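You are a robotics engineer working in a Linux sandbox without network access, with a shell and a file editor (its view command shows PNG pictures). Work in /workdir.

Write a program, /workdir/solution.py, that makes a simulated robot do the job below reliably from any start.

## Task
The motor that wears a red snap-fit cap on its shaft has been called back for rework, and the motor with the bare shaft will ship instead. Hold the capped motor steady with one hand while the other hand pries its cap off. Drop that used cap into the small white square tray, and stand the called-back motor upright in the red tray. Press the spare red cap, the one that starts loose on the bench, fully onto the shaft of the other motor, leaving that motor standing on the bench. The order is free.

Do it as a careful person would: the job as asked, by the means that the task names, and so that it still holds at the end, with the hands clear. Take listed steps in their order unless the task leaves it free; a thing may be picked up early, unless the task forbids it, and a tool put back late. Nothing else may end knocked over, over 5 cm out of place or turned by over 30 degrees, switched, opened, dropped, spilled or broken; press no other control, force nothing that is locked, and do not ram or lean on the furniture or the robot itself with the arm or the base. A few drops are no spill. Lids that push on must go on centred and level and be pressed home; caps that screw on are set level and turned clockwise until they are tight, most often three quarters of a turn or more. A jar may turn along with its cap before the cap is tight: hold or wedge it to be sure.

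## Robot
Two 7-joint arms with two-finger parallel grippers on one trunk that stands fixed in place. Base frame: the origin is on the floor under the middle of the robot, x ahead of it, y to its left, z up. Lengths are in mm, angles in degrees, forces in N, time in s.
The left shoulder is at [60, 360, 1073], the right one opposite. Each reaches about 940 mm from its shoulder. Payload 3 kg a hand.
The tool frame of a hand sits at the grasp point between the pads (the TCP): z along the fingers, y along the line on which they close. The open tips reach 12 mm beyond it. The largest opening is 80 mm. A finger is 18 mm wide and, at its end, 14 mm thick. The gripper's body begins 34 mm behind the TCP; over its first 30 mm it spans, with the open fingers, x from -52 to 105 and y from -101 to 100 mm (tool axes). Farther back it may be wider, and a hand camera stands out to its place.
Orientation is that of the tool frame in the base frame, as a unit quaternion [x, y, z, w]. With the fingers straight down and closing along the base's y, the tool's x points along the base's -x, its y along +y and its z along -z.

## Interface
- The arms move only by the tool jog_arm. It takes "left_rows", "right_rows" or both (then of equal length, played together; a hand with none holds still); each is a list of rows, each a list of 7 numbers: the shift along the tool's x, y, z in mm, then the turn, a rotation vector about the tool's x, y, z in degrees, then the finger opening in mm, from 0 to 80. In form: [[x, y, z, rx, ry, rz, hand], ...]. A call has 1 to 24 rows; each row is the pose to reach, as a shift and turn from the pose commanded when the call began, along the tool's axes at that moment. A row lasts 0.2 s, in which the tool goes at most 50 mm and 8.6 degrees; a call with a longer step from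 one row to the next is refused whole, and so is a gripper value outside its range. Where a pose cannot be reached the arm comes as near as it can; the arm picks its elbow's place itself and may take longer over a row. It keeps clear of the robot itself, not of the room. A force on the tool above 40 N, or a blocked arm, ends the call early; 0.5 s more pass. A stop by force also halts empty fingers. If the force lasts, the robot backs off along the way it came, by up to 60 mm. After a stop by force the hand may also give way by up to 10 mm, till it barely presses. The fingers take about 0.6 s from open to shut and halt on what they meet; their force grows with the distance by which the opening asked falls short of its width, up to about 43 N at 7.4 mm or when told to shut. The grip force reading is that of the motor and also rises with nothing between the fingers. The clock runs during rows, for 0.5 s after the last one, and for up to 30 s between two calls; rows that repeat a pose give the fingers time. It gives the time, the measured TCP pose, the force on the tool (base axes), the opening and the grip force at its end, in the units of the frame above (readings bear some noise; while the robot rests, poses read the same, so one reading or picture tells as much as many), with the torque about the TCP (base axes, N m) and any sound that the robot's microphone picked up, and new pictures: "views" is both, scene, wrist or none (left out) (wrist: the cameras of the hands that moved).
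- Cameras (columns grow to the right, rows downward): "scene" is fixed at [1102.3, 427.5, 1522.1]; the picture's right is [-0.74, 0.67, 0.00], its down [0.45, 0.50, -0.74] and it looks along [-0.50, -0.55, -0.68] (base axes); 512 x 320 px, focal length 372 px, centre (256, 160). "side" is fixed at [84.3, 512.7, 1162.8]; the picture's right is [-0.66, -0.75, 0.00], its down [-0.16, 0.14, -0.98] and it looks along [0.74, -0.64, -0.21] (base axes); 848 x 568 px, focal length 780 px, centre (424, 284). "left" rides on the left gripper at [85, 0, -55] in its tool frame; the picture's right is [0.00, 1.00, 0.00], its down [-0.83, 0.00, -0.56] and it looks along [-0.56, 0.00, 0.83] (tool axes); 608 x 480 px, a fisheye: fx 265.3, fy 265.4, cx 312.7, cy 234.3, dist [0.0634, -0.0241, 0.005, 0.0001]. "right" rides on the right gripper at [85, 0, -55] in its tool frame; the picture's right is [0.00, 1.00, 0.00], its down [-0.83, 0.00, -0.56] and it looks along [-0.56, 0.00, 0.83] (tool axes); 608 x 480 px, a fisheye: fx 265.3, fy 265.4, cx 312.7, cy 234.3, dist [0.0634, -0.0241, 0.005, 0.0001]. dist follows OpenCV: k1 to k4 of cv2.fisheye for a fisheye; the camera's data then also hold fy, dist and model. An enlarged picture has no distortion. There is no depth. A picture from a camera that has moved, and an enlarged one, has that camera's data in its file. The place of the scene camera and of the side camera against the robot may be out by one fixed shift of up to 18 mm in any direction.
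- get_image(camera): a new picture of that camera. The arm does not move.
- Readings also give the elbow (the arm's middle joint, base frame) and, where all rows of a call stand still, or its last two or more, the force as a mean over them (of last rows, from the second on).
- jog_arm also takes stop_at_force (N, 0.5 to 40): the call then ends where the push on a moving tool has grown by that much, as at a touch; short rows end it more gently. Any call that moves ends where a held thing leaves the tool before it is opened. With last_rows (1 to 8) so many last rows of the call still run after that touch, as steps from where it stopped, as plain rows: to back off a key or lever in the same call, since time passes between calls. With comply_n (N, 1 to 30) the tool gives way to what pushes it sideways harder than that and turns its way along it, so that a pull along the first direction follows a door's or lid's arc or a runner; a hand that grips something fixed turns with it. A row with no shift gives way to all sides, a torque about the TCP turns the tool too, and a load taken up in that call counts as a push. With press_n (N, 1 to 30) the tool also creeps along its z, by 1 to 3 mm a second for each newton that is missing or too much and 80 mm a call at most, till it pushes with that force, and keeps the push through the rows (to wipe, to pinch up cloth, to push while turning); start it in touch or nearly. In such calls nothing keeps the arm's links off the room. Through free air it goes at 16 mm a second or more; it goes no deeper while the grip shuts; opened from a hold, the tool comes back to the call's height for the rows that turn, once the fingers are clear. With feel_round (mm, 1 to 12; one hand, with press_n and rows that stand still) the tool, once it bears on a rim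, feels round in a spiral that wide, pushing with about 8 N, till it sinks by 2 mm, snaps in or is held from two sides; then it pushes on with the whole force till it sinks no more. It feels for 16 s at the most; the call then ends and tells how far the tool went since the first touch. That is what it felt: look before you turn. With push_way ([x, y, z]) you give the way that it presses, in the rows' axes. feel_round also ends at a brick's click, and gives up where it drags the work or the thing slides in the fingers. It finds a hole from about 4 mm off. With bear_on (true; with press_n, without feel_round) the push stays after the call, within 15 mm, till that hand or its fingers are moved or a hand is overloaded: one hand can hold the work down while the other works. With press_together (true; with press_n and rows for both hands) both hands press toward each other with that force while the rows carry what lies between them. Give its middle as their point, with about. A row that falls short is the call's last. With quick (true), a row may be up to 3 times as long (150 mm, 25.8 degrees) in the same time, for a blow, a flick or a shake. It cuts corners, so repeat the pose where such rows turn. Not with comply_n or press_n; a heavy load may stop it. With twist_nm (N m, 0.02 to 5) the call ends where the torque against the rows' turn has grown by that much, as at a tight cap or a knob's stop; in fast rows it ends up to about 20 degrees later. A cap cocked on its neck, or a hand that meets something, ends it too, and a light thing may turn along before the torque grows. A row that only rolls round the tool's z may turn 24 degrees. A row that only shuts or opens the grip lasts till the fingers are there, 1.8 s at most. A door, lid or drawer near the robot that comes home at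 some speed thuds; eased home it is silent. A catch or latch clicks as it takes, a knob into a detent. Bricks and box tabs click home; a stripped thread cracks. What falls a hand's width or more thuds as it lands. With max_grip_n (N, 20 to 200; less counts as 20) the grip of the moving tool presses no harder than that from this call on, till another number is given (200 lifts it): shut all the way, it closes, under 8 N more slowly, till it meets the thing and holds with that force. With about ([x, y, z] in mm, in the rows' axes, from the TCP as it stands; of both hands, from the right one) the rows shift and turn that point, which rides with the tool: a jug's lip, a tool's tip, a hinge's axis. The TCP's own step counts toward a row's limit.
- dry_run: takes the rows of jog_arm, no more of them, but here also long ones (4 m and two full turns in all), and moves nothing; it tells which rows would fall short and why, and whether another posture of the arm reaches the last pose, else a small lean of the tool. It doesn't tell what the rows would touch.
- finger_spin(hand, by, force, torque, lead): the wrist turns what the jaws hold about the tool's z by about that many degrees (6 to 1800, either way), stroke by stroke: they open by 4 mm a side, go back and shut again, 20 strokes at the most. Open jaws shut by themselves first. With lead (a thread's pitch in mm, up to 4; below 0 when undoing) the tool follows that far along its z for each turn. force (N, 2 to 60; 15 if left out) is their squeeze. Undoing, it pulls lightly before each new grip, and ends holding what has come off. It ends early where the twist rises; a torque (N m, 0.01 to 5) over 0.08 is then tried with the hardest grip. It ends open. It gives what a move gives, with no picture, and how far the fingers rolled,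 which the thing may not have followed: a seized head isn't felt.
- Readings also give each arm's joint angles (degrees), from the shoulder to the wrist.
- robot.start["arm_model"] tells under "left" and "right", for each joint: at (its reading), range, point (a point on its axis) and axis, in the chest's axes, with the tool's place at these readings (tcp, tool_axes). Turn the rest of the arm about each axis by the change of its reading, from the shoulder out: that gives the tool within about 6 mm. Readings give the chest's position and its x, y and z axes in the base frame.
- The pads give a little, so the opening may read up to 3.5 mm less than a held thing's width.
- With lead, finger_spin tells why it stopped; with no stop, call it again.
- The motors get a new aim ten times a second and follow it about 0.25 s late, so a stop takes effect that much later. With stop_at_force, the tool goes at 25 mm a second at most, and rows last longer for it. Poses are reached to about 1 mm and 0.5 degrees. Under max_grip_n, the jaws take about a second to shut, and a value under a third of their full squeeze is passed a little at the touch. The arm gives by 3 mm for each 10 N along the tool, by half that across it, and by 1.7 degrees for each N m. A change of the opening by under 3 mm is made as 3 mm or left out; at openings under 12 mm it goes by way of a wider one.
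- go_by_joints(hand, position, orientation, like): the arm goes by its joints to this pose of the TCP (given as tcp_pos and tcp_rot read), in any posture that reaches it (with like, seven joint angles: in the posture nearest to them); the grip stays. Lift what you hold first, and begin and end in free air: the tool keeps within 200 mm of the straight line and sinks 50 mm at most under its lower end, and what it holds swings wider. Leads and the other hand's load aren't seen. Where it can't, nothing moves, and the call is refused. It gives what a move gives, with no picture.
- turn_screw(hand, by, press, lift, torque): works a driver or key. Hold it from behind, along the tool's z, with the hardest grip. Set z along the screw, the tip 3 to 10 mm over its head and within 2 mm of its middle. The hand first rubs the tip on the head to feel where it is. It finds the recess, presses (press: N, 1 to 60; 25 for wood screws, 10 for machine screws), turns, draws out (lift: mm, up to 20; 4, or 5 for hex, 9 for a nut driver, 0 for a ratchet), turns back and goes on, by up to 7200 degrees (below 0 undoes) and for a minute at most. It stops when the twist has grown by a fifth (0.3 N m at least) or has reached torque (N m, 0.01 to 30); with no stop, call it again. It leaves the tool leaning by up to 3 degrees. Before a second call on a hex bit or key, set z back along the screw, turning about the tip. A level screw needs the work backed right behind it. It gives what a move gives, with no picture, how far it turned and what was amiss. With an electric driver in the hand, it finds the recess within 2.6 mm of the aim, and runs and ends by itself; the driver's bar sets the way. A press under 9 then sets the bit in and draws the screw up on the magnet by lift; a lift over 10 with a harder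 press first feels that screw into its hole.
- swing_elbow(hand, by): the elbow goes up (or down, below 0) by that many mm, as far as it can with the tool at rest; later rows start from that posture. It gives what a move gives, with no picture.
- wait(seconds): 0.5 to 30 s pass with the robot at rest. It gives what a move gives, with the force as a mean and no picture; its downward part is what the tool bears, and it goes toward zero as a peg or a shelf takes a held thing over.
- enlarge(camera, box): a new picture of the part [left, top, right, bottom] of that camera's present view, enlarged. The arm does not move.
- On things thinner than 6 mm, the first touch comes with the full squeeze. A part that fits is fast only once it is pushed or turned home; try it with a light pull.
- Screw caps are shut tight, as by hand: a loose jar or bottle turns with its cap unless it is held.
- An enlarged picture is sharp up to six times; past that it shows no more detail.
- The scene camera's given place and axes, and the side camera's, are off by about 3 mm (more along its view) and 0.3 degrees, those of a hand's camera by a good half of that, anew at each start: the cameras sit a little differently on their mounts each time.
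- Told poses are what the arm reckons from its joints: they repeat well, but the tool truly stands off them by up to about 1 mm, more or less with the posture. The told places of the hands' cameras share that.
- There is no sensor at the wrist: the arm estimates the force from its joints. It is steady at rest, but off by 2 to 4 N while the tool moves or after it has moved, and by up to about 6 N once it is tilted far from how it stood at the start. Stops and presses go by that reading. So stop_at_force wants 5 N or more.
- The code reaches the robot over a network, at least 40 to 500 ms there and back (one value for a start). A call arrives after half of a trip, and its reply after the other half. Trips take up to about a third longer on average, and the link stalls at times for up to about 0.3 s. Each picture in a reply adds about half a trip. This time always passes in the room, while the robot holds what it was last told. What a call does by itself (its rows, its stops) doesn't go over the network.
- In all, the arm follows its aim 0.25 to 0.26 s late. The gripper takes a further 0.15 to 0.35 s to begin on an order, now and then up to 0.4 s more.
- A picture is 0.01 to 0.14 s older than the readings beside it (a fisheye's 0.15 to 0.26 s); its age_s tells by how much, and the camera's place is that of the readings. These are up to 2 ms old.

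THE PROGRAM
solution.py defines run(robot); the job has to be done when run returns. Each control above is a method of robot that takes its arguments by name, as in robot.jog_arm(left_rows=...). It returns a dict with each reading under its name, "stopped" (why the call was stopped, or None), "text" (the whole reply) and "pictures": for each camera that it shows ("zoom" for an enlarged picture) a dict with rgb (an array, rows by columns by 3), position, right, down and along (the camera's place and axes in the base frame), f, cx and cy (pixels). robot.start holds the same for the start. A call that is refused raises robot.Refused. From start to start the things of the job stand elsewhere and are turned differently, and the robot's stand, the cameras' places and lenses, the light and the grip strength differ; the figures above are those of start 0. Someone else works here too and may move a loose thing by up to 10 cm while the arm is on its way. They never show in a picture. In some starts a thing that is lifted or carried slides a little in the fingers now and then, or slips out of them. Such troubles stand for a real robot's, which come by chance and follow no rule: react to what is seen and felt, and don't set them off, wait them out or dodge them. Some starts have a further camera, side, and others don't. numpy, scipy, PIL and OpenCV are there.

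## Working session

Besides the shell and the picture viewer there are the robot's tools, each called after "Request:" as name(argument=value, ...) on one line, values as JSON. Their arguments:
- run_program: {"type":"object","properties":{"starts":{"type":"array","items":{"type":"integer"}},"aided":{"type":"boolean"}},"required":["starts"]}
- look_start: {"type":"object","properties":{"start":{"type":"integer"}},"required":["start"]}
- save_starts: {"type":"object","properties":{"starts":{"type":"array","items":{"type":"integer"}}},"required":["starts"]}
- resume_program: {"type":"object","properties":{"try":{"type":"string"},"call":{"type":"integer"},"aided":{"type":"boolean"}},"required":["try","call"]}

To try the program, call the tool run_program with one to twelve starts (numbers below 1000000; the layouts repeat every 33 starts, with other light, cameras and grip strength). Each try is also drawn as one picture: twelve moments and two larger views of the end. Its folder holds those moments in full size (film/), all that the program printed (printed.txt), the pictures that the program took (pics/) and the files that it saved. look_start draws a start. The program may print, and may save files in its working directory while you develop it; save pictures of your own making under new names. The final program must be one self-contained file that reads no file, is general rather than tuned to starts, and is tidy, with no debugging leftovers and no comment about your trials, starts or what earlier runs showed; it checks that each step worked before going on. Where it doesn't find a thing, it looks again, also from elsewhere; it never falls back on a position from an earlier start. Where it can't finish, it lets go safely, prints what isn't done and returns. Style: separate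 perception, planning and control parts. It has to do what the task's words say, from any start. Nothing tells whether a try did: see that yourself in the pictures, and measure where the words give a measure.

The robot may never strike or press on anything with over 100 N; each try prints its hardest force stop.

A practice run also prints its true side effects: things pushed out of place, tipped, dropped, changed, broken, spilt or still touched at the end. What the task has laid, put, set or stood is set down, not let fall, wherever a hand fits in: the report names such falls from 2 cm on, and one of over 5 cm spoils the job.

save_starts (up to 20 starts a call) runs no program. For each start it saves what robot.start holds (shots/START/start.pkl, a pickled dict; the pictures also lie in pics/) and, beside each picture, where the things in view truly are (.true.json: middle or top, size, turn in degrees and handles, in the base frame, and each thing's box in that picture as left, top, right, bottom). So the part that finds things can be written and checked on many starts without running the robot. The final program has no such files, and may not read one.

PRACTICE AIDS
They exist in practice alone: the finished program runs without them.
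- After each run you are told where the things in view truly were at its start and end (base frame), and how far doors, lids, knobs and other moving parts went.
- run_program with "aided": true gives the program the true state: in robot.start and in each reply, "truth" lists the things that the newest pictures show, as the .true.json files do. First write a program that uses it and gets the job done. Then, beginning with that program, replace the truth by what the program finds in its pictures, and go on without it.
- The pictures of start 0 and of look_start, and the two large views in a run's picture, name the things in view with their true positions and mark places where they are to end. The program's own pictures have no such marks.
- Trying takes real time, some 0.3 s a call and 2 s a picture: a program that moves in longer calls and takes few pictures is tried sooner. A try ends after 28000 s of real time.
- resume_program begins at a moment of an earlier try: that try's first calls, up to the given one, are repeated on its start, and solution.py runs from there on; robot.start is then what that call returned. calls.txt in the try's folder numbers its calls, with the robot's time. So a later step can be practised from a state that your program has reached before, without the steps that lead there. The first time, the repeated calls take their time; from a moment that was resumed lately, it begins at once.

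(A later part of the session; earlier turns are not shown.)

```bash
cd /workdir && cat src/e_control.py src/f_job.py dev/trace.py
```

```text
# =============================================================================
# Control
# =============================================================================

class Arm:
    """One arm with its gripper and its camera."""

    GIVE = np.array([0.15, 0.15, 0.3])    # mm for each newton, along the tool's axes

    def __init__(self, robot, hand, readings):
        self.robot, self.hand, self.readings = robot, hand, readings
        self.model = ArmModel(robot.start, hand)
        self.aim = self.pose
        self.opening = min(self.width, OPEN)
        self.mount_error = mount_error(robot.start["pictures"][hand], self.pose, self.width)
        self.heard = ""
        self.load = None      # name of the thing in the fingers
        self.grip = None      # the tool in that thing's frame
        self.way_out = []     # poses that lead from its work into free air

    def _read(self, name):
        return np.array(self.readings[f"{self.hand}_{name}"], float)

    @property
    def pose(self):
        return Pose(self._read("tcp_pos"), Rotation.from_quat(self._read("tcp_rot")).as_matrix())

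    @property
    def joints(self):
        return self._read("joint angles")

    @property
    def width(self):
        return float(self._read("gripper_width"))

    @property
    def force(self):
        return self._read("wrist_force")

    @property
    def balls(self):
        hand = placed_balls(hand_balls(self.width), self.pose.p, self.pose.R)
        return np.vstack([hand, self.model.balls(self.joints, self.width)[0, len(hand):]])

    def _take(self, reply):
        self.readings.update(reply)
        self.heard += str(reply.get("heard") or "")
        return reply["stopped"]

    def _jog(self, poses, **options):
        """One call through the poses; tells why it stopped early, if it did."""
        rows = [[*self.aim.to_local(pose.p), *to_rotvec(self.aim.R.T @ pose.R), self.opening] for pose in poses]
        stopped = self._take(self.robot.jog_arm(**{f"{self.hand}_rows": np.round(rows, 3).tolist()}, **options))
        self.aim = self.pose if stopped else poses[-1]
        return stopped

    def move(self, *poses, speed=20.0):
        """Go through free air along straight lines, so many mm a row."""
        steps = steps_along([self.aim, *poses, poses[-1]], speed, min(speed / 3, 8.0))
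        for first in range(0, len(steps), 24):
            stopped = self._jog(steps[first:first + 24])
            distance, angle = self.aim.gap(self.pose)
            if stopped or distance > 6 or angle > 3:
                self.aim = self.pose
                raise Setback(stopped or f"the {self.hand} hand fell short by {distance:.0f} mm")

    def feel_to(self, pose, force=8.0, speed=2.5):
        """Go slowly toward a pose and stop at a touch; tells whether there was one."""
        steps = self.aim.steps_to(pose, speed, 3.0)
        return any(self._jog(steps[first:first + 24], stop_at_force=force) for first in range(0, len(steps), 24))

    def press(self, idle, newtons):
        """Build up a push straight down, counted from an idle reading, and ease it off; tells whether it snapped."""
        for _ in range(14):
            load = self.force - idle
            if load[2] > newtons - 2 or ("snap" in self.heard and load[2] > 0.7 * newtons):
                break
            excess = np.clip(load - newtons * UP, -12, 12)
            if self._jog([self.aim.shifted(self.aim.R @ (self.GIVE * (excess @ self.aim.R)))] * 3):
                break
        self._jog([Pose(self.pose.p, self.aim.R)] * 3)
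        return "snap" in self.heard

    def set_opening(self, opening):
        self.opening = opening
        self._jog([self.aim] * 3)

    def withdraw(self):
        way_out, self.way_out = self.way_out, []
        if way_out:
            self.move(*way_out)

    def swing(self, postures):
        """Go by the joints from posture to posture, in pieces short enough to keep to the planned way."""
        for goal in postures:
            pieces = int(np.max(np.abs(goal - self.joints) / [50, 50, 50, 60, 70, 70, 130])) + 1
            for q in np.linspace(self.joints, goal, pieces + 1)[1:]:
                pose = self.model.pose(q)
                stopped = self._take(self.robot.go_by_joints(
                    hand=self.hand, position=pose.p.tolist(), like=q.tolist(),
                    orientation=Rotation.from_matrix(pose.R).as_quat().tolist()))
                self.aim = self.pose if stopped else pose
                if stopped:
                    raise Setback(stopped)

    def rest(self):
        self._take(self.robot.wait(seconds=0.5))

    def view(self, other, picture=None):
        """A picture of the hand's camera as a view, with the camera at its true place."""
        picture = picture or self.robot.get_image(camera=self.hand)["pictures"][self.hand]
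        position = picture["position"] + self.pose.R @ self.mount_error
        return View({**picture, "position": position}, np.vstack([self.balls, other.balls]))

    def close_view(self, other, wide, points, margin):
        """An enlarged view of the points and so many mm around them."""
        uv = wide.project(np.array(points))
        if (uv < 0).any() or (uv > wide.size).any():
            return wide
        half = max(np.ptp(uv, axis=0).max() / 2 + margin / min(wide.mm_per_pixel(p) for p in points), 50)
        middle = (uv.min(0) + uv.max(0)) / 2
        box = np.clip([middle - half, middle + half], 0, wide.size).astype(int).ravel().tolist()
        return self.view(other, self.robot.enlarge(camera=self.hand, box=box)["pictures"]["zoom"])


class Moved(Setback):
    """A thing is no longer where the plan had it, but its new place is known."""


class Worker:
    """Both arms with what they know of the bench; does and checks single steps."""

    def __init__(self, robot):
        readings = dict(robot.start)
        self.arms = {hand: Arm(robot, hand, readings) for hand in HANDS}
        self.planner = Planner({hand: arm.model for hand, arm in self.arms.items()})
        self.start_pictures = robot.start["pictures"]
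        self.scene = Scene(None, {})
        self.last_seen = {}
        self.pressed_home = False

    def other(self, arm):
        return self.arms[OTHER[arm.hand]]

    def note(self, name, thing):
        self.scene = self.scene.with_thing(name, thing)

    def swing(self, arm, posture, scene):
        if np.abs(posture - arm.joints).max() > 1:
            arm.swing(joint_path(arm.model, scene, arm.joints, posture, arm.width, self.other(arm).balls))

    def park(self, arm, scene):
        if arm.model.pose(PARKED).gap(arm.pose)[0] > 10:
            self.swing(arm, PARKED, scene)

    # ---- looking ----

    def first_views(self):
        """The hands' views at the start, and the bench as all cameras show it then."""
        views = [arm.view(self.other(arm), self.start_pictures[hand]) for hand, arm in self.arms.items()]
        every = views + [View(picture, views[0].robot_balls) for camera, picture in self.start_pictures.items()
                         if camera not in HANDS]
        return views, Bench(every, rough_bench_height(every, min(arm.pose.p[2] for arm in self.arms.values())))

    def views_from(self, postures, bench):
        aloft, views = Scene(bench, {}, headroom=220.0), []
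        for hand, posture in sorted(postures, key=lambda option: (option[0], option[1][0])):
            arm = self.arms[hand]
            self.park(self.other(arm), aloft)
            self.swing(arm, posture, aloft)
            arm.rest()
            views.append(arm.view(self.other(arm)))
        return views

    def survey(self):
        """Look over the whole bench, from more places as long as something is missing."""
        self.last_seen.update(self.scene.things)
        if self.scene.bench is None:
            views, bench = self.first_views()
        else:
            views, bench = [], self.scene.bench
            for arm in self.arms.values():
                self.park(arm, self.scene)
        models, within_reach = self.planner.models, partial(self.planner.hands_for, leeway=100)
        postures, things, over_cup = lookouts(models, bench), self.last_seen, False
        for count in (5, 0, 3, 3):
            batch = list(itertools.islice(postures, count))
            if "cup" in things and not over_cup:
                batch, over_cup = batch + [lookout_over(models, bench, things["cup"].middle)], True
            views += self.views_from(batch, bench)
            feet = [thing.pose.p[2] for thing in things.values() if thing.upright and thing.pose.p[2] < bench.z + 30]
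            bench = Bench(views, self.scene.bench.z if self.last_seen else
                          np.median(feet) if feet else rough_bench_height(views, bench.z + 200))
            things = take_stock(views, bench, {**things, **self.last_seen}, within_reach)
            if over_cup and not unaccounted(things):
                break
        self.scene = Scene(bench, things)
        trace("survey", self, views=views)

    def glance(self, arm, target):
        """A view from where the hand is; checks that the target and the things around it are in their places."""
        view, things = arm.view(self.other(arm)), self.scene.things
        for name, thing in things.items():
            if name != arm.load and (name == target or in_plain_sight(name, view, things)):
                now = track(name, view, self.scene.things, self.scene.bench)
                if now is None and name == target:
                    trace("lost " + name, self, views=[view])
                    raise Setback(f"lost sight of the {WORDS[name]}")
                if now is not None and now.is_off(thing):
                    self.note(name, now)
                    trace(f"moved {name} {np.round(now.middle - thing.middle)}", self, views=[view])
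        if self.scene.things is not things:
            raise Moved("something has been moved")
        return view

    def note_load(self, arm):
        self.note(arm.load, self.scene.things[arm.load].at(arm.pose @ arm.grip.inverse()))

    def measure_load(self, arm, view):
        """See how the load lies in the fingers; tells whether it has slid."""
        believed = self.scene.things[arm.load]
        held = find_in_fingers(believed, view)
        if held is None:
            raise Setback(f"the {WORDS[arm.load]} is askew in the fingers")
        arm.grip = held.pose.inverse() @ arm.pose
        self.note(arm.load, held)
        trace(f"in hand {np.round(believed.pose.to_local(held.middle) - believed.pose.to_local(believed.middle), 1)} "
              f"{np.round(to_rotvec(believed.pose.R.T @ held.pose.R), 1)} e{evidence(held, [view]).edges:.2f}", self, views=[view])
        return held.is_off(believed)

    # ---- handling ----

    def grasp(self, station, name, shape):
        """Come in, measure the named thing from close by, and grip its part of this shape."""
        arm, planned = self.arms[station.hand], self.scene.things[name]
        self.swing(arm, station.far_joints, self.scene)
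        arm.rest()
        views = [self.glance(arm, name)]
        arm.opening, arm.way_out = station.opening, [station.far]
        arm.move(station.near)
        wide = self.glance(arm, name)
        top = planned.pose.to_world([0, 0, 0.75 * planned.shape.height])
        views.append(arm.close_view(self.other(arm), wide, [top], 15 + 0.6 * planned.shape.height))
        thing = fit(planned, views, ON_BENCH if planned.shape is CAP else ANY_HEIGHT, others=all_but(self.scene.things, name))
        self.note(name, thing)
        trace(f"grasp {name} {np.round(thing.middle - planned.middle, 1)}", self, views=views)
        correction = thing.pose @ planned.pose.inverse()
        pose, near = correction @ station.pose, correction @ station.near
        arm.way_out = [near, station.far]
        arm.move(near.shifted(0.2 * (pose.p - near.p)))
        if arm.feel_to(pose) and arm.pose.gap(pose)[0] > 3:
            raise Setback(f"the hand met something on its way to the {WORDS[name]}")
        arm.heard = ""
        arm.set_opening(0.0)
        if abs(arm.width - shape.width) > 5:
            raise Setback(f"the grip on the {WORDS[name]} failed")
        arm.grip = station.grip @ pose.inverse() @ arm.pose
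        return arm

    def release(self, arm):
        """Open the fingers and draw the hand back into free air."""
        if arm.load:
            self.note_load(arm)
        if arm.opening == 0:
            arm.set_opening(OPEN if arm.width > OPEN_FOR_CAP - 8 else OPEN_FOR_CAP)
        arm.load = None
        arm.withdraw()

    def travel(self, arm, path):
        """Carry the load along a path, and check that it is still there."""
        try:
            arm.move(*path)
        finally:
            self.note_load(arm)
            arm.way_out = [arm.pose.shifted(max(self.scene.bench.z + 160 - arm.pose.p[2], 20) * UP)]
        if not self.holds_load(arm):
            raise Setback(f"the {WORDS[arm.load]} slipped out")

    def holds_load(self, arm):
        return arm.load is not None and arm.width > self.scene.things[arm.load].shape.width - 6

    def carry(self, arm, goal):
        """Bring the load over its goal, following that if it is moved; gives the station and a view from there."""
        shape = self.scene.things[arm.load].shape
        for _ in range(5):
            scene = self.scene.without(arm.load)
            placings = self.planner.placings(arm.hand, scene, shape, arm.grip, goal)
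            delivery = self.planner.delivery(scene, shape, placings, arm.joints, arm.aim)
            if delivery is None:
                break
            station, path = delivery
            try:
                if len(path) > 18:
                    self.travel(arm, path[:-12])
                    self.glance(arm, None)
                    path = path[-12:]
                self.travel(arm, path)
                view = self.glance(arm, goal.host)
            except Moved:
                continue
            if not self.measure_load(arm, view):
                return station, view
        raise Setback(f"found no way to bring the {WORDS[arm.load]} to its place")

    def set_down(self, arm, goal):
        """Lower the load till it stands, or in the white tray till it hangs low inside, and let go."""
        station, _ = self.carry(arm, goal)
        pose = station.pose if goal is IN_CUP else station.pose @ station.grip.inverse() @ arm.grip
        self.travel(arm, [pose.shifted((arm.aim.p[2] - pose.p[2]) * UP)])
        touched = arm.feel_to(pose if goal is IN_CUP else pose.shifted(-8 * UP), force=6.0)
        self.note_load(arm)
        trace(f"set down {touched} {np.round(arm.pose.p - pose.p, 1)} {arm.force}", self)
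        if not self.holds_load(arm) or arm.pose.p[2] > pose.p[2] + 6 or not (touched or goal is IN_CUP):
            raise Setback(f"the {WORDS[arm.load]} did not come to rest where it should")
        arm.way_out = [station.near.shifted(pose.p - station.pose.p), station.far]
        self.release(arm)

    def aim_at_shaft(self, arm, station, wide):
        """Measure the held cap and the shaft in the same close views; gives the tool's pose with the cap seated."""
        motor, other = self.scene.things["shipping"], self.other(arm)
        marks = [motor.pose.to_world([0, 0, MOTOR_TOP])]
        views = [arm.close_view(other, wide, marks, 45)]
        motor = fit(motor, views, others=all_but(self.scene.things, "shipping"))
        seat = Pose(seated_cap(motor).pose.p, (station.pose @ station.grip.inverse()).R)
        above = (seat @ arm.grip).shifted((SHAFT_TOP - CAP_SEAT + 8) * UP)
        self.travel(arm, [above.shifted(-16 * seat.R[:, 0])])
        wide = self.glance(arm, "shipping")
        close = arm.close_view(other, wide, marks + [arm.pose.p], 26)
        self.measure_load(arm, close)
        motor = fit(motor, views + [close], ANY_HEIGHT, 2.0)
        motor = fit(motor, [close], ON_BENCH, 1.5, all_but(self.scene.things, "shipping"))
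        self.note("shipping", motor)
        trace("aim", self, views=views + [close])
        return Pose(seated_cap(motor).pose.p, seat.R) @ arm.grip

    def press_on(self, arm):
        """Slide the spare cap down the shaft and press it home."""
        station, wide = self.carry(arm, ON_SHAFT)
        seated = self.aim_at_shaft(arm, station, wide)
        seated = seated.shifted(arm.aim.p - arm.pose.p)
        depth = SHAFT_TOP - CAP_SEAT
        for offset in np.vstack([np.zeros(2), circle(0.7, count=6), circle(1.4, count=10)]):
            aim = seated.shifted(np.r_[offset, 0])
            self.travel(arm, [arm.aim.shifted(max(aim.p[2] + depth + 4 - arm.aim.p[2], 0) * UP), aim.shifted((depth + 4) * UP)])
            idle = arm.force[2]
            touched = arm.feel_to(aim, force=7.0, speed=1.5)
            trace(f"insert {offset} {touched} {np.round(arm.pose.p - aim.p, 1)} {arm.force}", self)
            if arm.pose.p[2] < aim.p[2] + depth - 6:
                break
        else:
            raise Setback("the cap does not find the shaft")
        arm.way_out = [station.near.shifted(aim.p - station.pose.p), station.far]
        arm.load = None
        self.scene = self.scene.without("spare")
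        self.note("shipping", Thing(CAPPED_MOTOR, self.scene.things["shipping"].pose))
        self.pressed_home = arm.press(idle, 35.0)
        trace(f"pressed {np.round(arm.pose.p - aim.p, 1)} {arm.force} {arm.heard}", self)
        self.release(arm)

    def press_again(self, step):
        self.park(self.arms[OTHER[step.grasp.hand]], self.scene)
        arm = self.grasp(step.grasp, "shipping", CAP)
        self.pressed_home = arm.press(arm.force, 38.0)
        self.release(arm)

    def transfer(self, step):
        self.park(self.arms[OTHER[step.grasp.hand]], self.scene)
        arm = self.grasp(step.grasp, step.name, self.scene.things[step.name].shape)
        arm.load = step.name
        if step.goal is ON_SHAFT:
            self.press_on(arm)
        else:
            self.set_down(arm, step.goal)

    def pry(self, step):
        """Hold the motor, pull its cap off with the other hand, and put that cap into the white tray."""
        self.park(self.arms[step.pull.hand], self.scene)
        planned = self.scene.things["rework"]
        holder = self.grasp(step.hold, "rework", CAPPED_MOTOR)
        self.note("rework", planned)
        puller = self.grasp(step.pull, "rework", CAP)
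        puller.way_out[0] = puller.way_out[0].shifted(LIFT * UP)
        puller.move(puller.aim.shifted(LIFT * UP), speed=2.0)
        trace(f"pulled {puller.width} {puller.heard} {puller.force} {holder.force}", self)
        if puller.width < CAP.width - 6:
            raise Setback("the fingers slid off the used cap")
        puller.load = "used"
        self.note("used", seated_cap(planned))
        self.note("rework", Thing(BARE_MOTOR, self.scene.things["rework"].pose))
        self.travel(puller, puller.way_out)
        self.release(holder)
        self.park(holder, self.scene.without("used"))
        self.set_down(puller, IN_CUP)

    def let_go(self):
        """After a setback: set down what is still held, and free both hands."""
        for arm in sorted(self.arms.values(), key=lambda arm: arm.load is None and arm.opening == 0):
            if self.holds_load(arm):
                try:
                    self.set_down(arm, on_bench(*self.planner.stopovers(self.scene, arm.load)))
                except Setback as setback:
                    print("Setback:", setback)
                    arm.feel_to(arm.aim.shifted((self.scene.bench.z - arm.aim.p[2]) * UP))
            self.release(arm)


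# =============================================================================
# The job
# =============================================================================

WORDS = {"tray": "red tray", "cup": "white tray", "rework": "called-back motor", "shipping": "motor that ships",
         "used": "used cap", "spare": "spare cap"}


def open_points(worker):
    """What is not done: for each point its words, the things that it needs, and a way to plan it."""
    things, planner = worker.scene.things, worker.planner

    def lies_in(name, tray):
        return name in things and tray in things and things[tray].contains(things[name])

    def stand_up(scene):
        return planner.transfer(scene, "shipping", on_bench(*planner.stopovers(scene, "shipping")))

    def pry(scene):
        return planner.pry(scene, planner.hands_for(scene.things["cup"].middle, 20))

    if "shipping" in things and not things["shipping"].upright:
        yield "the motor that ships does not stand", ["shipping"], stand_up
    if not is_worn("spare", things):
        yield "the spare cap is not on its shaft", ["spare", "shipping"], partial(planner.transfer, name="spare", goal=ON_SHAFT)
    elif not worker.pressed_home:
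        yield "the spare cap has not snapped home", ["shipping", "shipping"], planner.press
    if is_worn("used", things):
        yield "the used cap is still on its motor, which is not in the red tray", ["rework", "cup"], pry
        return
    if not lies_in("used", "cup"):
        yield "the used cap is not in the white tray", ["used", "cup"], partial(planner.transfer, name="used", goal=IN_CUP)
    if not (lies_in("rework", "tray") and things["rework"].upright):
        yield ("the called-back motor does not stand in the red tray", ["rework", "tray"],
               partial(planner.transfer, name="rework", goal=IN_TRAY))


def work(worker):
    """Do steps as long as there are any; tells whether there was one."""
    for count in range(12):
        things = worker.scene.things
        chores = [(name, plan) for _, (name, *hosts), plan in open_points(worker)
                  if name in things and all(host in things and things[host].upright for host in hosts)]
        step = worker.planner.next_step(worker.scene, chores)
        trace("step", worker, step=step)
        if step is None:
            return count > 0
        try:
            {Transfer: worker.transfer, Pry: worker.pry, Press: worker.press_again}[type(step)](step)
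        except Moved:
            worker.let_go()
    return True


def run(robot):
    worker = Worker(robot)
    for _ in range(8):
        try:
            worker.let_go()
            worker.survey()
            if not work(worker):
                break
        except (Setback, robot.Refused) as setback:
            print("Setback:", setback)
            trace(f"SETBACK {setback}", worker)
    try:
        worker.let_go()
        for arm in worker.arms.values():
            worker.park(arm, worker.scene)
    except (Setback, robot.Refused) as setback:
        print("Setback:", setback)
    undone = [words for words, _, _ in open_points(worker)]
    print("Not done: " + "; ".join(undone) + "." if undone else "The job is done.")


import pickle, time
_n = [0, time.time()]
np.set_printoptions(precision=1, suppress=True, linewidth=200)
def _desc(st):
    z=st.pose.R[:,2]; return f"{st.hand[0]} {np.round(st.pose.p)} az{azimuth(z):.0f} lean{np.degrees(np.arccos(-z[2])):.0f}{'A' if st.pose.R[2,0]>0 else 'B'} h{(st.grip.p+3*st.grip.R[:,2])[2]:.0f} c{st.cost:.1f}"
def trace(text, worker, views=(), step=None):
    SH=[BARE_MOTOR,CAPPED_MOTOR,RED_TRAY,WHITE_TRAY,CAP]; _n[0]+=1; th=worker.scene.things
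    if isinstance(step,Pry): text+=' pry '+_desc(step.hold)+' / '+_desc(step.pull)
    elif step: text+=f' {step.name}->{step.goal.host} '+_desc(step.grasp)
    if text=='survey': text+=f' z{worker.scene.bench.z:.1f} n{len(views)} '+' '.join(f"{n}{'*' if t.shape is CAPPED_MOTOR else ''}{'' if t.upright else '~'}{np.round(t.middle).astype(int)}" for n,t in th.items())
    with open('log.txt','a') as f: print(_n[0],f"t{worker.arms['left'].readings['t']:.0f}",text,file=f)
    if views: pickle.dump(([{k:(cv2.imencode('.png',x.astype(np.uint8))[1] if k=='rgb' else (x.p,x.R) if k=='camera' else x) for k,x in v.__dict__.items() if k in('rgb','size','camera','eye','focal','centre','bend','robot_balls')} for v in views],{n:(SH.index(t.shape),t.pose.p,t.pose.R) for n,t in th.items()},worker.scene.bench.z),open(f'v{_n[0]}.pkl','wb'))
```

```bash
cd /workdir && cat src/c_robot.py src/d1_motion.py
```

```text
# =============================================================================
# Robot model
# =============================================================================

def balls(xs, ys, zs, radius):
    """Rows of x, y, z and radius."""
    return lattice(xs, ys, zs, [radius])


CAMERA_PLACE = np.array([85.0, 0.0, -55.0])
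GRIPPER_BALLS = np.vstack([
    balls([-12, 12], np.linspace(-93, 93, 17), [-42], 8),
    balls([0], np.linspace(-82, 82, 9), [-60], 22),
    balls([0], np.linspace(-78, 78, 7), [-90], 27),
    balls([-47, -34], [-16, 0, 16], [-50, -64, -78], 6),
    balls([92], [0], [-65], 20),
    [[73, 0, -76, 9], [58, 0, -83, 9], [43, 0, -90, 9], [0, 65, -128, 26], [0, -82, -115, 18]],
    [[0, 0, -128, 48], [0, 0, -160, 48], [0, 0, -207, 58], [0, 0, -255, 52]]])
FINGER_BALLS = np.vstack([balls([-5, 5], [4, 10], [-2, 8], 4.5), [[0, 14, -12, 10], [0, 17, -26, 11]]])


def hand_balls(opening):
    """Balls that fill the hand, in the tool's frame; the fingers come first."""
    finger = FINGER_BALLS + [0, opening / 2, 0, 0]
    return np.vstack([finger, finger * [1, -1, 1, 1], GRIPPER_BALLS])


def placed_balls(local, p, R):
    """Balls of a body's frame at many poses of that body."""
    centres = local[:, :3] @ np.swapaxes(R, -1, -2) + p[..., None, :]
    return np.concatenate([centres, np.broadcast_to(local[:, 3:], centres.shape[:-1] + (1,))], -1)


def ball_gap(a, b):
    return (cdist(a[:, :3], b[:, :3]) - a[:, 3:] - b[:, 3]).min()


def stacked(poses):
    return np.array([pose.p for pose in poses]), np.array([pose.R for pose in poses])


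class ArmModel:
    """Kinematics and bulk of one arm; joint angles come in rows of seven."""

    LEVER = 300.0      # weighs a turn of the tool against a shift
    MARGIN = np.array([8.0, 5.0, 8.0, 5.0, 8.0, 6.0, 7.0])

    def __init__(self, start, hand):
        model = start["arm_model"][hand]
        chest = Pose(np.array(start["chest position"]), np.array(start["chest axes"]).T)
        self.home = np.array(model["at"], float)
        self.low, self.high = np.array(model["range"], float).T
        self.points = chest.to_world(model["point"])
        self.axes = unit(np.array(model["axis"]) @ chest.R.T)
        axes = chest.R @ np.array(model["tool_axes"]).T
        self.tool = Pose(chest.to_world(model["tcp"]), from_rotvec(to_rotvec(axes)))
        self.shoulder = self.points[1]
        self.link_balls = self._link_balls()
        bends = np.tile(self.home, (90, 1))
        bends[:, 3] = np.arange(90)
        spans = np.linalg.norm(self._chain(bends)[2][:, 5] - self.shoulder, axis=1)
        self.low[3] = spans.argmax() + 4.0
        self.span = spans.max()
        self.wrist = self.tool.to_local(self.points[5])
        self.reach = self.span + np.linalg.norm(self.wrist)

    def _link_balls(self):
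        """Balls of the upper arm and the forearm, by the joint that carries them."""
        shoulder, upper, elbow, wrist = self.points[1:5]
        along = self.axes[4] * np.sign(self.axes[4] @ (wrist - elbow))
        side = self.axes[5]
        upper_arm = [[*(shoulder + s * (upper - shoulder)), 72] for s in (0.5, 0.75)]
        upper_arm += [[*(elbow + s * self.axes[3]), 62] for s in (-55, 0, 55)]
        forearm = [[*(wrist - back * along + out * side), radius] for back, out, radius in (
            (320, 0, 65), (265, 0, 62), (215, 10, 60), (165, 55, 48), (115, 80, 42),
            (65, 88, 42), (0, 75, 56), (0, 35, 57), (0, 0, 57))]
        return {2: np.array(upper_arm), 4: np.array(forearm)}

    def _chain(self, q):
        """Each link's turn and shift from its home, and each joint's point and axis."""
        R, t = np.tile(np.eye(3), (len(q), 1, 1)), np.zeros((len(q), 3))
        links = []
        for i in range(7):
            point, axis = R @ self.points[i] + t, R @ self.axes[i]
            R = R @ turn(self.axes[i], q[:, i] - self.home[i])
            t = point - R @ self.points[i]
            links.append((R, t, point, axis))
        return [np.stack(part, 1) for part in zip(*links)]

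    def _tool(self, R, t):
        return R[:, 6] @ self.tool.p + t[:, 6], R[:, 6] @ self.tool.R

    def pose(self, q):
        p, R = self._tool(*self._chain(np.atleast_2d(q))[:2])
        return Pose(p[0], R[0])

    def balls(self, q, opening):
        R, t, _, _ = self._chain(np.atleast_2d(q))
        parts = [placed_balls(hand_balls(opening), *self._tool(R, t))]
        parts += [placed_balls(local, t[:, i], R[:, i]) for i, local in self.link_balls.items()]
        return np.concatenate(parts, 1)

    def may_reach(self, pose):
        """A quick first test: the fingers point downward and not back, and the wrist is within the arm's span."""
        x, y, z = pose.to_local(self.shoulder)
        to_wrist = np.hypot(np.hypot(x, y) - np.hypot(*self.wrist[:2]), z - self.wrist[2])
        return pose.R[2, 2] < -0.1 and to_wrist < self.span

    def slack(self, q):
        """How far the joints are from their limits, in margins."""
        return (np.minimum(q - self.low, self.high - q) / self.MARGIN).min(-1)

    def _step(self, q, p, R, settle):
        """One damped step toward the poses; also tells which are already met."""
        link_R, link_t, points, axes = self._chain(q)
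        at_p, at_R = self._tool(link_R, link_t)
        error = np.hstack([(p - at_p) / self.LEVER, np.radians(to_rotvec(R @ np.swapaxes(at_R, 1, 2)))])
        size = np.linalg.norm(error, axis=1, keepdims=True)
        columns = np.concatenate([np.cross(axes, at_p[:, None] - points) / self.LEVER, axes], 2)
        jacobian = np.swapaxes(columns, 1, 2)
        drift = np.zeros(q.shape + (1,))
        drift[:, 2, 0] = -settle * np.radians(q[:, 2])
        wanted = (error * np.minimum(1, 0.4 / (size + 1e-9)))[..., None] - jacobian @ drift
        damping = (3e-4 + 0.05 * np.minimum(size, 0.4))[..., None] * np.eye(6)
        step = columns @ np.linalg.solve(jacobian @ columns + damping, wanted) + drift
        return q + np.degrees(step[..., 0]), size[:, 0] < 1.5e-3

    def solve(self, poses):
        """Elbow-up postures for many poses, and which of them are good."""
        p, R = stacked(poses)
        q = np.tile([0.0, 30.0, 0.0, 95.0, 0.0, 45.0, 0.0], (len(p), 1))
        swing = azimuth(p - self.shoulder) - azimuth(self.pose(q[0]).p - self.shoulder)
        q[:, 0] = swing * self.axes[0, 2]
        link_R, link_t, _, axes = self._chain(q)
        at_R = self._tool(link_R, link_t)[1]
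        rest = np.swapaxes(at_R, 1, 2) @ R
        roll = np.degrees(np.arctan2(rest[:, 1, 0] - rest[:, 0, 1], rest[:, 0, 0] + rest[:, 1, 1]))
        q[:, 6] = roll * np.sum(axes[:, 6] * at_R[:, :, 2], 1)
        met = np.zeros(len(p), bool)
        busy = np.linalg.norm(p - self.shoulder, axis=1) < self.reach
        for count in range(40):
            if not busy.any():
                break
            q[busy], met[busy] = self._step(q[busy], p[busy], R[busy], 0.15 * (count < 10))
            q[:, :6] = np.clip(q, self.low + 1.3 * self.MARGIN, self.high - 1.3 * self.MARGIN)[:, :6]
            busy &= ~met | (count < 10)
        middle = (self.low[6] + self.high[6]) / 2
        q[:, 6] = middle + wrap(q[:, 6] - middle)
        return q, met & (self.slack(q) > 1)

    def follow(self, q, poses):
        """Postures after a short straight move of each row to its pose, and which are good."""
        p, R = stacked(poses)
        for _ in range(12):
            q, met = self._step(q, p, R, 0.0)
            q = np.clip(q, self.low + 0.3 * self.MARGIN, self.high - 0.3 * self.MARGIN)
            if met.all():
                break
        return q, met

    def trace(self, q, poses):
        """The postures along a path, or None if the arm cannot follow it."""
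        postures = [np.atleast_2d(q)]
        for pose in poses:
            q, met = self.follow(postures[-1], [pose])
            if not met[0]:
                return None
            postures.append(q)
        return np.vstack(postures[1:])


# =============================================================================
# Planning
# =============================================================================

PARKED = np.array([-35.0, -30.0, 0.0, 135.0, 0.0, 75.0, -120.0])    # raised, and out of the other arm's way


@dataclass(frozen=True, eq=False)
class Scene:
    bench: Bench
    things: dict
    headroom: float = 0.0    # kept over the whole bench while it is not known what stands on it

    def with_thing(self, name, thing):
        return replace(self, things={**self.things, name: thing})

    def without(self, *names):
        return replace(self, things={name: thing for name, thing in self.things.items() if name not in names})

    def clearance(self, balls):
        """For each set of balls, the room left beyond what has to be kept."""
        points, radii = balls[..., :3], balls[..., 3]
        room = points[..., 2] - self.bench.z - self.headroom - 1.5
        room = np.minimum(room, np.hypot(points[..., 0], points[..., 1]) - 110)
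        if not self.headroom:
            room = np.minimum(room, self.bench.to_foreign(points) - 12)
        room = room - radii
        for thing in self.things.values():
            near = np.sum((points - thing.middle) ** 2, -1) < (radii + 1.3 * thing.shape.prisms[0][0] + 70) ** 2
            room[near] = np.minimum(room[near], thing.distance(points[near]) - radii[near] - 3)
        return room.min(-1)


def joint_path(model, scene, start, goal, opening, other_arm):
    """Postures between which the arm can swing freely from start to goal."""
    def room(postures):
        arm = model.balls(postures, opening)
        return np.minimum(scene.clearance(arm) - 15, [ball_gap(one, other_arm) - 25 for one in arm])

    lack = np.minimum(room(np.array([start, goal])) - 3, 0)

    def free(a, b):
        postures = np.linspace(a, b, int(np.abs(b - a).max() / 3) + 2)
        from_ends = np.abs(postures[:, None] - [start, goal]).max(-1)
        return (room(postures) > (lack * ramp(from_ends, 25, 6)).min(1)).all()

    if free(start, goal):
        return [goal]
    random = np.random.default_rng(0)
    trees = [[[start]], [[goal]]]
    for count in range(500):
        tree, facing = trees[count % 2], trees[1 - count % 2]
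        branch = tree[random.integers(len(tree))]
        wander = random.normal(0, min(2 + count / 4, 25), 7) - [0, random.uniform(8, 35), 0, 0, 0, 0, 0]
        posture = np.clip(branch[-1] + wander, model.low + model.MARGIN, model.high - model.MARGIN)
        if posture[1] < -50 or not free(branch[-1], posture):
            continue
        tree.append(branch + [posture])
        for other in sorted(facing, key=len)[:2] + facing[2:][-2:]:
            if free(posture, other[-1]):
                path = tree[-1] + other[::-1]
                return (path[::-1] if count % 2 else path)[1:]
    raise Setback("there is no free way for the arm")


def low_paths(scene, load, start, end):
    """Ways from over the start to over the end, best first: low and over the bench, in case the load slips."""
    p, R = stacked([start] + start.steps_to(end, 12, 4))
    share = np.linspace(0, 1, len(p))
    aside = np.cross(UP, end.p - start.p) * (4 * share * (1 - share))[:, None]
    levels, paths = scene.bench.z + np.arange(10, 300, 12.0), []
    for bow in (0, -0.2, 0.2, -0.4, 0.4):
        points = (p + bow * aside) * [1, 1, 0]
        apart = cdist(points, points)
        margins = 10 * ramp(apart[:, [0, -1]].min(1), 5, 40)
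        blocked = scene.clearance(placed_balls(load, points[:, None] + levels[:, None] * UP, R[:, None])) < margins[:, None]
        floor = np.where(blocked, levels + 12, levels[0]).max(1)
        floor[[0, -1]] = np.maximum(floor[[0, -1]], [start.p[2] - 16, end.p[2]])
        points[:, 2] = 12 + (ndimage.maximum_filter(floor, 3) - 1.2 * apart).max(1)
        cost = points[:, 2].mean() + 100 * abs(bow) + 500 * ramp(scene.bench.inset(points), 50, 0).mean()
        if not blocked[:, -1].any():
            paths.append((cost, [Pose(*pose) for pose in zip(points, R)]))
    return [path for _, path in sorted(paths, key=lambda option: option[0])]


def viewpoints(models, bench):
    """Hands, poses and postures that see the bench from above."""
    for hand, model in models.items():
        ground = np.r_[model.shoulder[:2], bench.z + 290]
        poses = [Pose(ground + out * heading(toward), tool_axes(toward, 25, True))
                 for toward in range(-70, 71, 7) for out in (480, 560, 640, 720, 780)]
        for pose, q, good in zip(poses, *model.solve(poses)):
            if good and bench.inset(pose.p) > -120:
                yield hand, pose, q


def lookout_over(models, bench, point):
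    hand, _, q = min(viewpoints(models, bench), key=lambda option: np.linalg.norm(option[1].to_world(CAMERA_PLACE) - point))
    return hand, q


def lookouts(models, bench):
    """Hands and postures for a survey, each adding most to those before it."""
    cells = bench.grid.at_height(bench.z)[bench.to_edge > -50][::7]
    cells = cells[np.any([np.linalg.norm(cells - m.shoulder, axis=1) < m.reach + 40 for m in models.values()], 0)]
    options = []
    for hand, pose, q in viewpoints(models, bench):
        sight = pose.to_local(cells) - CAMERA_PLACE
        hidden = np.degrees(np.arctan2(-sight[:, 0], sight[:, 2])) > 50
        options.append((hand, q, np.exp(-(np.linalg.norm(sight, axis=1) / 520) ** 4) * np.where(hidden, 0.4, 1)))
    unseen = np.ones(len(cells))
    while options:
        hand, q, cover = options.pop(int(np.argmax([cover @ unseen for _, _, cover in options])))
        unseen *= 1 - 0.8 * cover
        options = [option for option in options if option[0] != hand or np.abs(option[1] - q).max() > 12]
        yield hand, q
```

```bash
cd /workdir && cat src/d2_plans.py; cat lg.sh build.sh dev/common.py dev/show.py dev/sub.py dev/cache.py dev/t15.py
```

```text
OPEN, OPEN_FOR_CAP = 80.0, 34.0
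PAD_AHEAD = 3.0      # from the TCP to the middle of the pads
LIFT = 28.0          # straight up from any work; enough to clear a cap of its shaft


@dataclass(frozen=True, eq=False)
class Station:
    """A hand at its work on a thing, with its way in and out."""
    hand: str
    pose: Pose
    grip: Pose               # the tool in the thing's frame
    opening: float
    near: Pose               # from here the hand takes its last look
    far: Pose                # here it swings in
    joints: np.ndarray
    far_joints: np.ndarray
    sweep: np.ndarray        # the arm's balls at each stage of that way, from the work outward
    cost: float


@dataclass(frozen=True, eq=False)
class Goal:
    host: str                # the thing that takes the load; None for the bench
    spots: Callable          # from that thing to the poses in which the load may end, with their costs


@dataclass(frozen=True, eq=False)
class Transfer:
    name: str
    grasp: Station
    goal: Goal
    cost: float


@dataclass(frozen=True, eq=False)
class Pry:
    hold: Station
    pull: Station
    cost: float


@dataclass(frozen=True, eq=False)
class Press:
    grasp: Station
    cost: float


def grips(thing):
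    """Ways to hold a thing across its y axis, with their costs."""
    if thing.shape is not CAP:
        pads = ((4, 73, 0.3), (8, 67, 0.0), (13, 67, 0.8), (13, 55, 1.0))
    elif abs(thing.axis[2]) < 0.7:
        pads = ((4, 14, 0.0), (6, 14, 1.0))
    else:
        pads = ((0, 17, 0.0), (0, 21, 1.5)) if thing.axis[2] > 0 else ((0, 8, 0.0),)
    for lean, camera_ahead in itertools.product(np.arange(0, 181, 7.5), (True, False)):
        axes = tool_axes(0, lean, camera_ahead)
        for back, height, cost in pads:
            yield Pose(np.array([-back, 0, height]) - PAD_AHEAD * axes[:, 2], axes), cost


def grip_frames(thing):
    """The thing's frames in which a grip may be taken; a loose cap also follows pads that are a little askew."""
    frames = [(twin, 0.0) for twin in thing.twins() if abs(twin.R[2, 1]) < 0.1]
    if thing.shape is CAP and thing.upright:
        tilts = [Pose(17 * (UP - R[:, 2]), R) for R in turn((1, 0, 0), [-6, 6])]
        frames += [(twin @ tilt, 3.0) for twin, _ in frames for tilt in tilts]
    return frames


def pressing_cost(grip):
    """A cap is aimed best with the camera nearly over it."""
    camera = grip.R @ CAMERA_PLACE
    return abs(np.degrees(np.arctan2(camera[0], camera[2])) - 18) / 10


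def any_twin(thing):
    return [(twin, 0.0) for twin in thing.twins()]


def tray_spots(tray):
    spots = []
    for x, y, yaw in lattice(np.linspace(-48, 48, 5), np.linspace(-22, 22, 5), np.arange(0, 360, 15)):
        spot = Pose(np.array([x, y, TRAY_FLOOR]), turn(UP, yaw))
        to_wall = (tray.shape.hollow - np.abs(spot.to_world(BARE_MOTOR.balls[:, :3])[:, :2])).min()
        if to_wall > 8:
            spots.append((tray.pose @ spot, 40 / to_wall + np.hypot(x, y) / 40))
    return spots


def cup_spots(cup):
    inward, spots = -heading(azimuth(cup.middle)), []
    tilts = turn((0, 1, 0), np.arange(-30, 181, 15))
    for shift, height, yaw in lattice([0, 25], [24, 36, 50], np.arange(0, 360, 20)):
        middle = cup.pose.p + shift * inward + height * UP
        spots += [(Pose(middle - R[:, 2] * CAP_LENGTH / 2, R), shift / 20 + height / 8 - R[2, 2])
                  for R in turn(UP, yaw) @ tilts]
    return spots


ON_SHAFT = Goal("shipping", lambda motor: any_twin(seated_cap(motor)))
IN_TRAY, IN_CUP = Goal("tray", tray_spots), Goal("cup", cup_spots)


def on_bench(*things):
    return Goal(None, lambda _: [(twin, rank / 3) for rank, thing in enumerate(things) for twin in thing.twins()])


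def cheapest_first(options):
    return sorted(options, key=lambda option: option.cost)


class Planner:
    """Chooses hands, grips and ways; each plan is None where there is none."""

    def __init__(self, models):
        self.models = models

    def hands_for(self, point, leeway):
        return [hand for hand, model in self.models.items()
                if np.linalg.norm(point - model.shoulder) < model.reach + leeway]

    def _stations(self, hand, scene, options, shape, work):
        """Of options of a thing's pose, a grip and a cost, those that the hand can take up and leave."""
        model, opening = self.models[hand], OPEN_FOR_CAP if shape is CAP else OPEN
        options = [(spot @ grip, grip, cost) for spot, grip, cost in options]
        options = [option for option in options if model.may_reach(option[0])]
        if options:
            hands = placed_balls(hand_balls(opening), *stacked([pose for pose, _, _ in options]))
            options = list(itertools.compress(options, scene.clearance(hands) > 0))
        if not options:
            return []
        joints, good = model.solve([pose for pose, _, _ in options])
        options, joints, stations = list(itertools.compress(options, good)), joints[good], []
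        for backward in (True, False):
            if not options:
                break
            poses = [pose for pose, _, _ in options]
            stages = [[pose.shifted(mm * (-pose.R[:, 2] if backward else UP)) for pose in poses] for mm in (18, 38, 60)]
            stages += [[pose.shifted(mm * (UP - 0.3 * heading(azimuth(pose.p - model.shoulder)))) for pose in stages[2]]
                       for mm in (35, 90)]
            q, good, sweeps = joints, np.ones(len(poses), bool), [model.balls(joints, opening)]
            for stage in [[pose.shifted(LIFT * UP) for pose in poses]] + stages:
                q, met = model.follow(q, stage)
                good &= met
                sweeps.append(model.balls(q, opening))
            sweeps = np.stack(sweeps, 1)
            least = scene.clearance(sweeps).min(1)
            good &= least > 0
            around = scene.without(work).clearance(sweeps[:, :, 2 * len(FINGER_BALLS):]).min(1)
            strain = 20 / (np.maximum(around, 0) + 3) + 3 / (np.maximum(least, 0) + 2) + 3 / model.slack(joints)
            stations += [Station(hand, pose, grip, opening, stages[2][i], stages[4][i], joints[i], q[i], sweeps[i],
                                 cost + strain[i]) for i, (pose, grip, cost) in enumerate(options) if good[i]]
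            options, joints = list(itertools.compress(options, ~good)), joints[~good]
        return cheapest_first(stations)

    def _grasps(self, hand, scene, name, thing, frames, grip_cost=lambda grip: 0.0):
        """Stations that grip a thing, which is the named one or a part of it."""
        options = [(frame, grip, cost + more + grip_cost(grip)) for grip, cost in grips(thing) for frame, more in frames
                   if frame.R[2] @ grip.R[:, 2] < 0]
        return self._stations(hand, scene, options, thing.shape, name)

    def placings(self, hand, scene, shape, grip, goal):
        options = [(spot, grip, cost) for spot, cost in goal.spots(scene.things.get(goal.host))]
        return self._stations(hand, scene, options, shape, goal.host)

    def delivery(self, scene, shape, placings, joints, start):
        """The best of the placings to which a held thing can be carried, and the way there."""
        def effort(station):
            return station.cost + np.abs(station.joints - joints).max() / 60

        for station in sorted(placings, key=effort)[:4]:
            model, held = self.models[station.hand], station.grip.inverse()
            load = np.vstack([hand_balls(shape.width), placed_balls(shape.balls, held.p, held.R)])
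            for path in low_paths(scene, load, start, station.pose):
                postures = model.trace(joints, path + [station.pose, station.near, station.far])
                if postures is not None and scene.clearance(model.balls(postures, shape.width)).min() > -1:
                    return station, path
        return None

    def transfer(self, scene, name, goal):
        """A grasp from which the thing can be carried to its goal."""
        thing, rest = scene.things[name], scene.without(name)
        grip_cost = pressing_cost if goal is ON_SHAFT else lambda grip: 0.0
        grasps = [grasp for hand in HANDS for grasp in self._grasps(hand, scene, name, thing, grip_frames(thing), grip_cost)]
        placings = {}
        for grasp in cheapest_first(grasps):
            if (grasp.hand, grasp.grip) not in placings and sum(map(bool, placings.values())) < 6:
                placings[grasp.hand, grasp.grip] = self.placings(grasp.hand, rest, thing.shape, grasp.grip, goal)
        steps = [Transfer(name, grasp, goal, grasp.cost + placings[grasp.hand, grasp.grip][0].cost)
                 for grasp in grasps if placings.get((grasp.hand, grasp.grip))]
        for step in cheapest_first(steps)[:10]:
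            grasp = step.grasp
            if self.delivery(rest, thing.shape, placings[grasp.hand, grasp.grip], grasp.joints, grasp.pose):
                return step
        return None

    def press(self, scene):
        """A grasp on the spare cap where it sits on its shaft."""
        cap = seated_cap(scene.things["shipping"])
        grasps = [grasp for hand in HANDS for grasp in self._grasps(hand, scene, "shipping", cap, any_twin(cap), pressing_cost)]
        return next((Press(grasp, grasp.cost) for grasp in cheapest_first(grasps)), None)

    def pry(self, scene, pullers):
        """A station that holds the called-back motor, and one for the other hand on its cap."""
        motor, best, lowest = scene.things["rework"], None, np.inf
        cap = seated_cap(motor)
        for hand in pullers if motor.upright else ():
            holds = self._grasps(OTHER[hand], scene, "rework", motor, any_twin(motor))
            pulls = self._grasps(hand, scene, "rework", cap, any_twin(cap)) if holds else []
            for hold, pull in itertools.product(holds, pulls):
                needed = max(90 / max(lowest - hold.cost - pull.cost, 1), 9)
                if needed < 25 and ball_gap(hold.sweep[0], pull.sweep[0]) > needed:
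                    gap = min(ball_gap(hold.sweep[0], np.vstack(pull.sweep)),
                              ball_gap(np.vstack(hold.sweep), pull.sweep[-1]) - 10, 25)
                    if gap > needed:
                        lowest = hold.cost + pull.cost + 90 / gap
                        best = Pry(hold, pull, lowest)
        return best

    def _sites(self, scene, origin):
        """Free spots of bare mat, those first that are roomy, near the origin and handy for both hands."""
        bench = scene.bench
        level = ndimage.distance_transform_edt(bench.bare | (bench.to_edge < 15)) * bench.CELL > 35
        points = bench.grid.at_height(bench.z)[level & (bench.to_edge > 35)]
        probes = points + 30 * UP
        room = np.min([bench.to_foreign(probes)] + [thing.distance(probes) for thing in scene.things.values()], 0)
        cost = np.linalg.norm(points - origin, axis=1) / 200 + 3 * ramp(room, 150, 50) + 3 * ramp(bench.inset(points), 100, 35)
        for model in self.models.values():
            stretch = np.linalg.norm(points + MOTOR_TOP * UP - model.shoulder, axis=1) / model.reach
            cost += 4 * ramp(stretch, 0.8, 0.96) + 100 * ramp(stretch, 0.96, 1.5)
        cost[room < 50] = np.inf
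        while np.isfinite(cost).any():
            site = points[cost.argmin()]
            cost[np.linalg.norm(points - site, axis=1) < 45] = np.inf
            yield site

    def stopovers(self, scene, name):
        """The thing as it could be set down on the way: upright, or on its side if it stands on its head."""
        thing = scene.things[name]
        rest = thing.shape.rests[int(thing.axis[2] < -0.7)]
        return [thing.at(Pose(site, turn(UP, azimuth(site) + yaw)) @ rest.pose)
                for site in itertools.islice(self._sites(scene.without(name), thing.middle), 10)
                for yaw in np.arange(0, rest.symmetry, 22.5)]

    def _preparations(self, scene, name, plan):
        """Transfers of a thing after which a plan exists, with the costs of both."""
        for rank, moved in enumerate(self.stopovers(scene, name)):
            then = plan(scene.with_thing(name, moved))
            if then and (step := self.transfer(scene, name, on_bench(moved))):
                yield replace(step, cost=step.cost + then.cost + rank / 10)

    def next_step(self, scene, chores):
        """The first chore that can be done at once; else a transfer that opens the way for one."""
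        for _, plan in chores:
            if step := plan(scene):
                return step
        for name, plan in chores + [("shipping", plan) for _, plan in chores if "shipping" in scene.things]:
            if options := list(itertools.islice(self._preparations(scene, name, plan), 8)):
                return cheapest_first(options)[0]
        return None


# brief logs of the newest run batch
cd /workdir; n=${1:-$(ls runs | grep _start | tail -1 | cut -c1-3)}
for d in runs/${n}_start*; do echo "== ${d#runs/}"; grep -E "SETBACK|moved|lost|insert|pressed|set down True" $d/log.txt | cut -c1-130; done
cd /workdir; cat src/*.py dev/trace.py > solution.py; python -c "import solution"
import sys,pickle,time,glob,os; sys.path[:0]=['/workdir']
from mont import mont
for _f in sorted(glob.glob('/workdir/src/*.py')): exec(compile(open(_f).read(),_f,'exec'))
np.set_printoptions(precision=2,suppress=True,linewidth=200)
def draw(view,things,k=1,crop=None):
    im=cv2.resize(view.rgb.astype(np.uint8),None,fx=k,fy=k,interpolation=cv2.INTER_CUBIC)
    for t in things:
        pts,_=t.shape.edge_points(t.pose.to_local(view.eye),5/k*view.mm_per_pixel(t.middle))
        uv,ok=view.locate(t.pose.to_world(pts))
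        for u in uv[ok]: cv2.circle(im,tuple(int(x) for x in np.round(((u+.5)*k-.5)*8)),8,(255,255,0),-1,cv2.LINE_AA,3)
    return im
def load_views(path):
    out=[]
    for d in pickle.load(open(path,'rb')):
        v=View.__new__(View); v.__dict__.update(d); v.rgb=v.rgb.astype(np.float32); v.camera=Pose(*v.camera); out.append(v)
    return out
SH=[BARE_MOTOR,CAPPED_MOTOR,RED_TRAY,WHITE_TRAY,CAP]
def rundir(r): return sorted(glob.glob(f'/workdir/runs/{r}' if '_' in str(r) else f'/workdir/runs/*_start{r}'))[-1]
def load_trace(r,n):
    L,th,z=pickle.load(open(f'{rundir(r)}/v{n}.pkl','rb')); out=[]
    for d in L:
        v=View.__new__(View); v.__dict__.update(d); v.rgb=cv2.imdecode(v.rgb,1).astype(np.float32); v.camera=Pose(*v.camera); out.append(v)
    return out,{n:Thing(SH[i],Pose(p,R)) for n,(i,p,R) in th.items()},z
exec(open('/workdir/dev/common.py').read())
out=[]
for n in sys.argv[2:]:
    V,th,z=load_trace(sys.argv[1],n); out+=[draw(v,th.values()) for v in V]
mont(out,cols=3 if len(out)!=4 else 2,h=440)
def sub(p,*pairs):
    p='/workdir/'+p; s=open(p).read()
    for a,b in pairs:
        assert a in s,a
        s=s.replace(a,b)
    open(p,'w').write(s)
exec(open('/workdir/dev/t11.py').read().split("if __name__")[0])
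SH=[BARE_MOTOR,CAPPED_MOTOR,RED_TRAY,WHITE_TRAY,CAP]
_setup=setup
def setup(s):
    f=f'/tmp/scene{s}.pkl'
    if not os.path.exists(f):
        pl,sc=_setup(s); sc.bench._to_foreign
        pickle.dump(({k:v for k,v in sc.bench.__dict__.items() if k not in('views','grid')},{n:(SH.index(t.shape),t.pose.p,t.pose.R) for n,t in sc.things.items()}),open(f,'wb'))
    d,th=pickle.load(open(f,'rb')); b=Bench.__new__(Bench); b.__dict__.update(d); b.grid=Grid(*ROOM,b.CELL)
    st=pickle.load(open(f'/workdir/shots/{s}/start.pkl','rb'))
    return Planner({h:ArmModel(st,h) for h in HANDS}),Scene(b,{n:Thing(SH[i],Pose(p,R)) for n,(i,p,R) in th.items()})
exec(open('/workdir/dev/cache.py').read())
exec(open('/workdir/dev/trace.py').read())
class W: pass
def play(s,pl,sc):
    w=W(); w.planner=pl; w.scene=sc; w.pressed_home=True; line=f'start {s}:'
    for k in range(8):
        th=w.scene.things; t=time.time()
        ch=[(name, plan) for _, (name, *hosts), plan in open_points(w) if name in th and all(h in th and th[h].upright for h in hosts)]
        st=pl.next_step(w.scene,ch)
        if st is None: break
        if isinstance(st,Pry):
            w.scene=w.scene.with_thing('rework',Thing(BARE_MOTOR,th['rework'].pose)); g=st.pull; name,goal,shape,start,q='used',IN_CUP,CAP,g.far,g.far_joints; line+='\n  pry '+_desc(st.hold)+' /'
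        else: g=st.grasp; name,goal,shape,start,q=st.name,st.goal,th[st.name].shape,g.pose,g.joints; line+='\n  '+name
        sc=w.scene.without(name); d=pl.delivery(sc,shape,pl.placings(g.hand,sc,shape,g.grip,goal),q,start)
        if d is None: line+=' NO DELIVERY'; break
        park=pl.models[OTHER[g.hand]].balls(PARKED,80)[0]; gap=min(ball_gap(np.vstack(x.sweep),park) for x in (g,d[0]))
        line+=f' {_desc(g)} -> {goal.host} {_desc(d[0])} top{max(p.p[2] for p in d[1])-sc.bench.z:.0f} {time.time()-t:.0f}s'+(f' PARKGAP {gap:.0f}' if gap<60 else '')
        w.scene=sc.with_thing('shipping',Thing(CAPPED_MOTOR,th['shipping'].pose)) if goal is ON_SHAFT else sc.with_thing(name,Thing(shape,d[0].pose@g.grip.inverse()))
    print(line,'\n  UNDONE' if list(open_points(w)) else '',flush=True)
if __name__=='__main__':
  for s in map(int,sys.argv[1:]): play(s,*setup(s))
```

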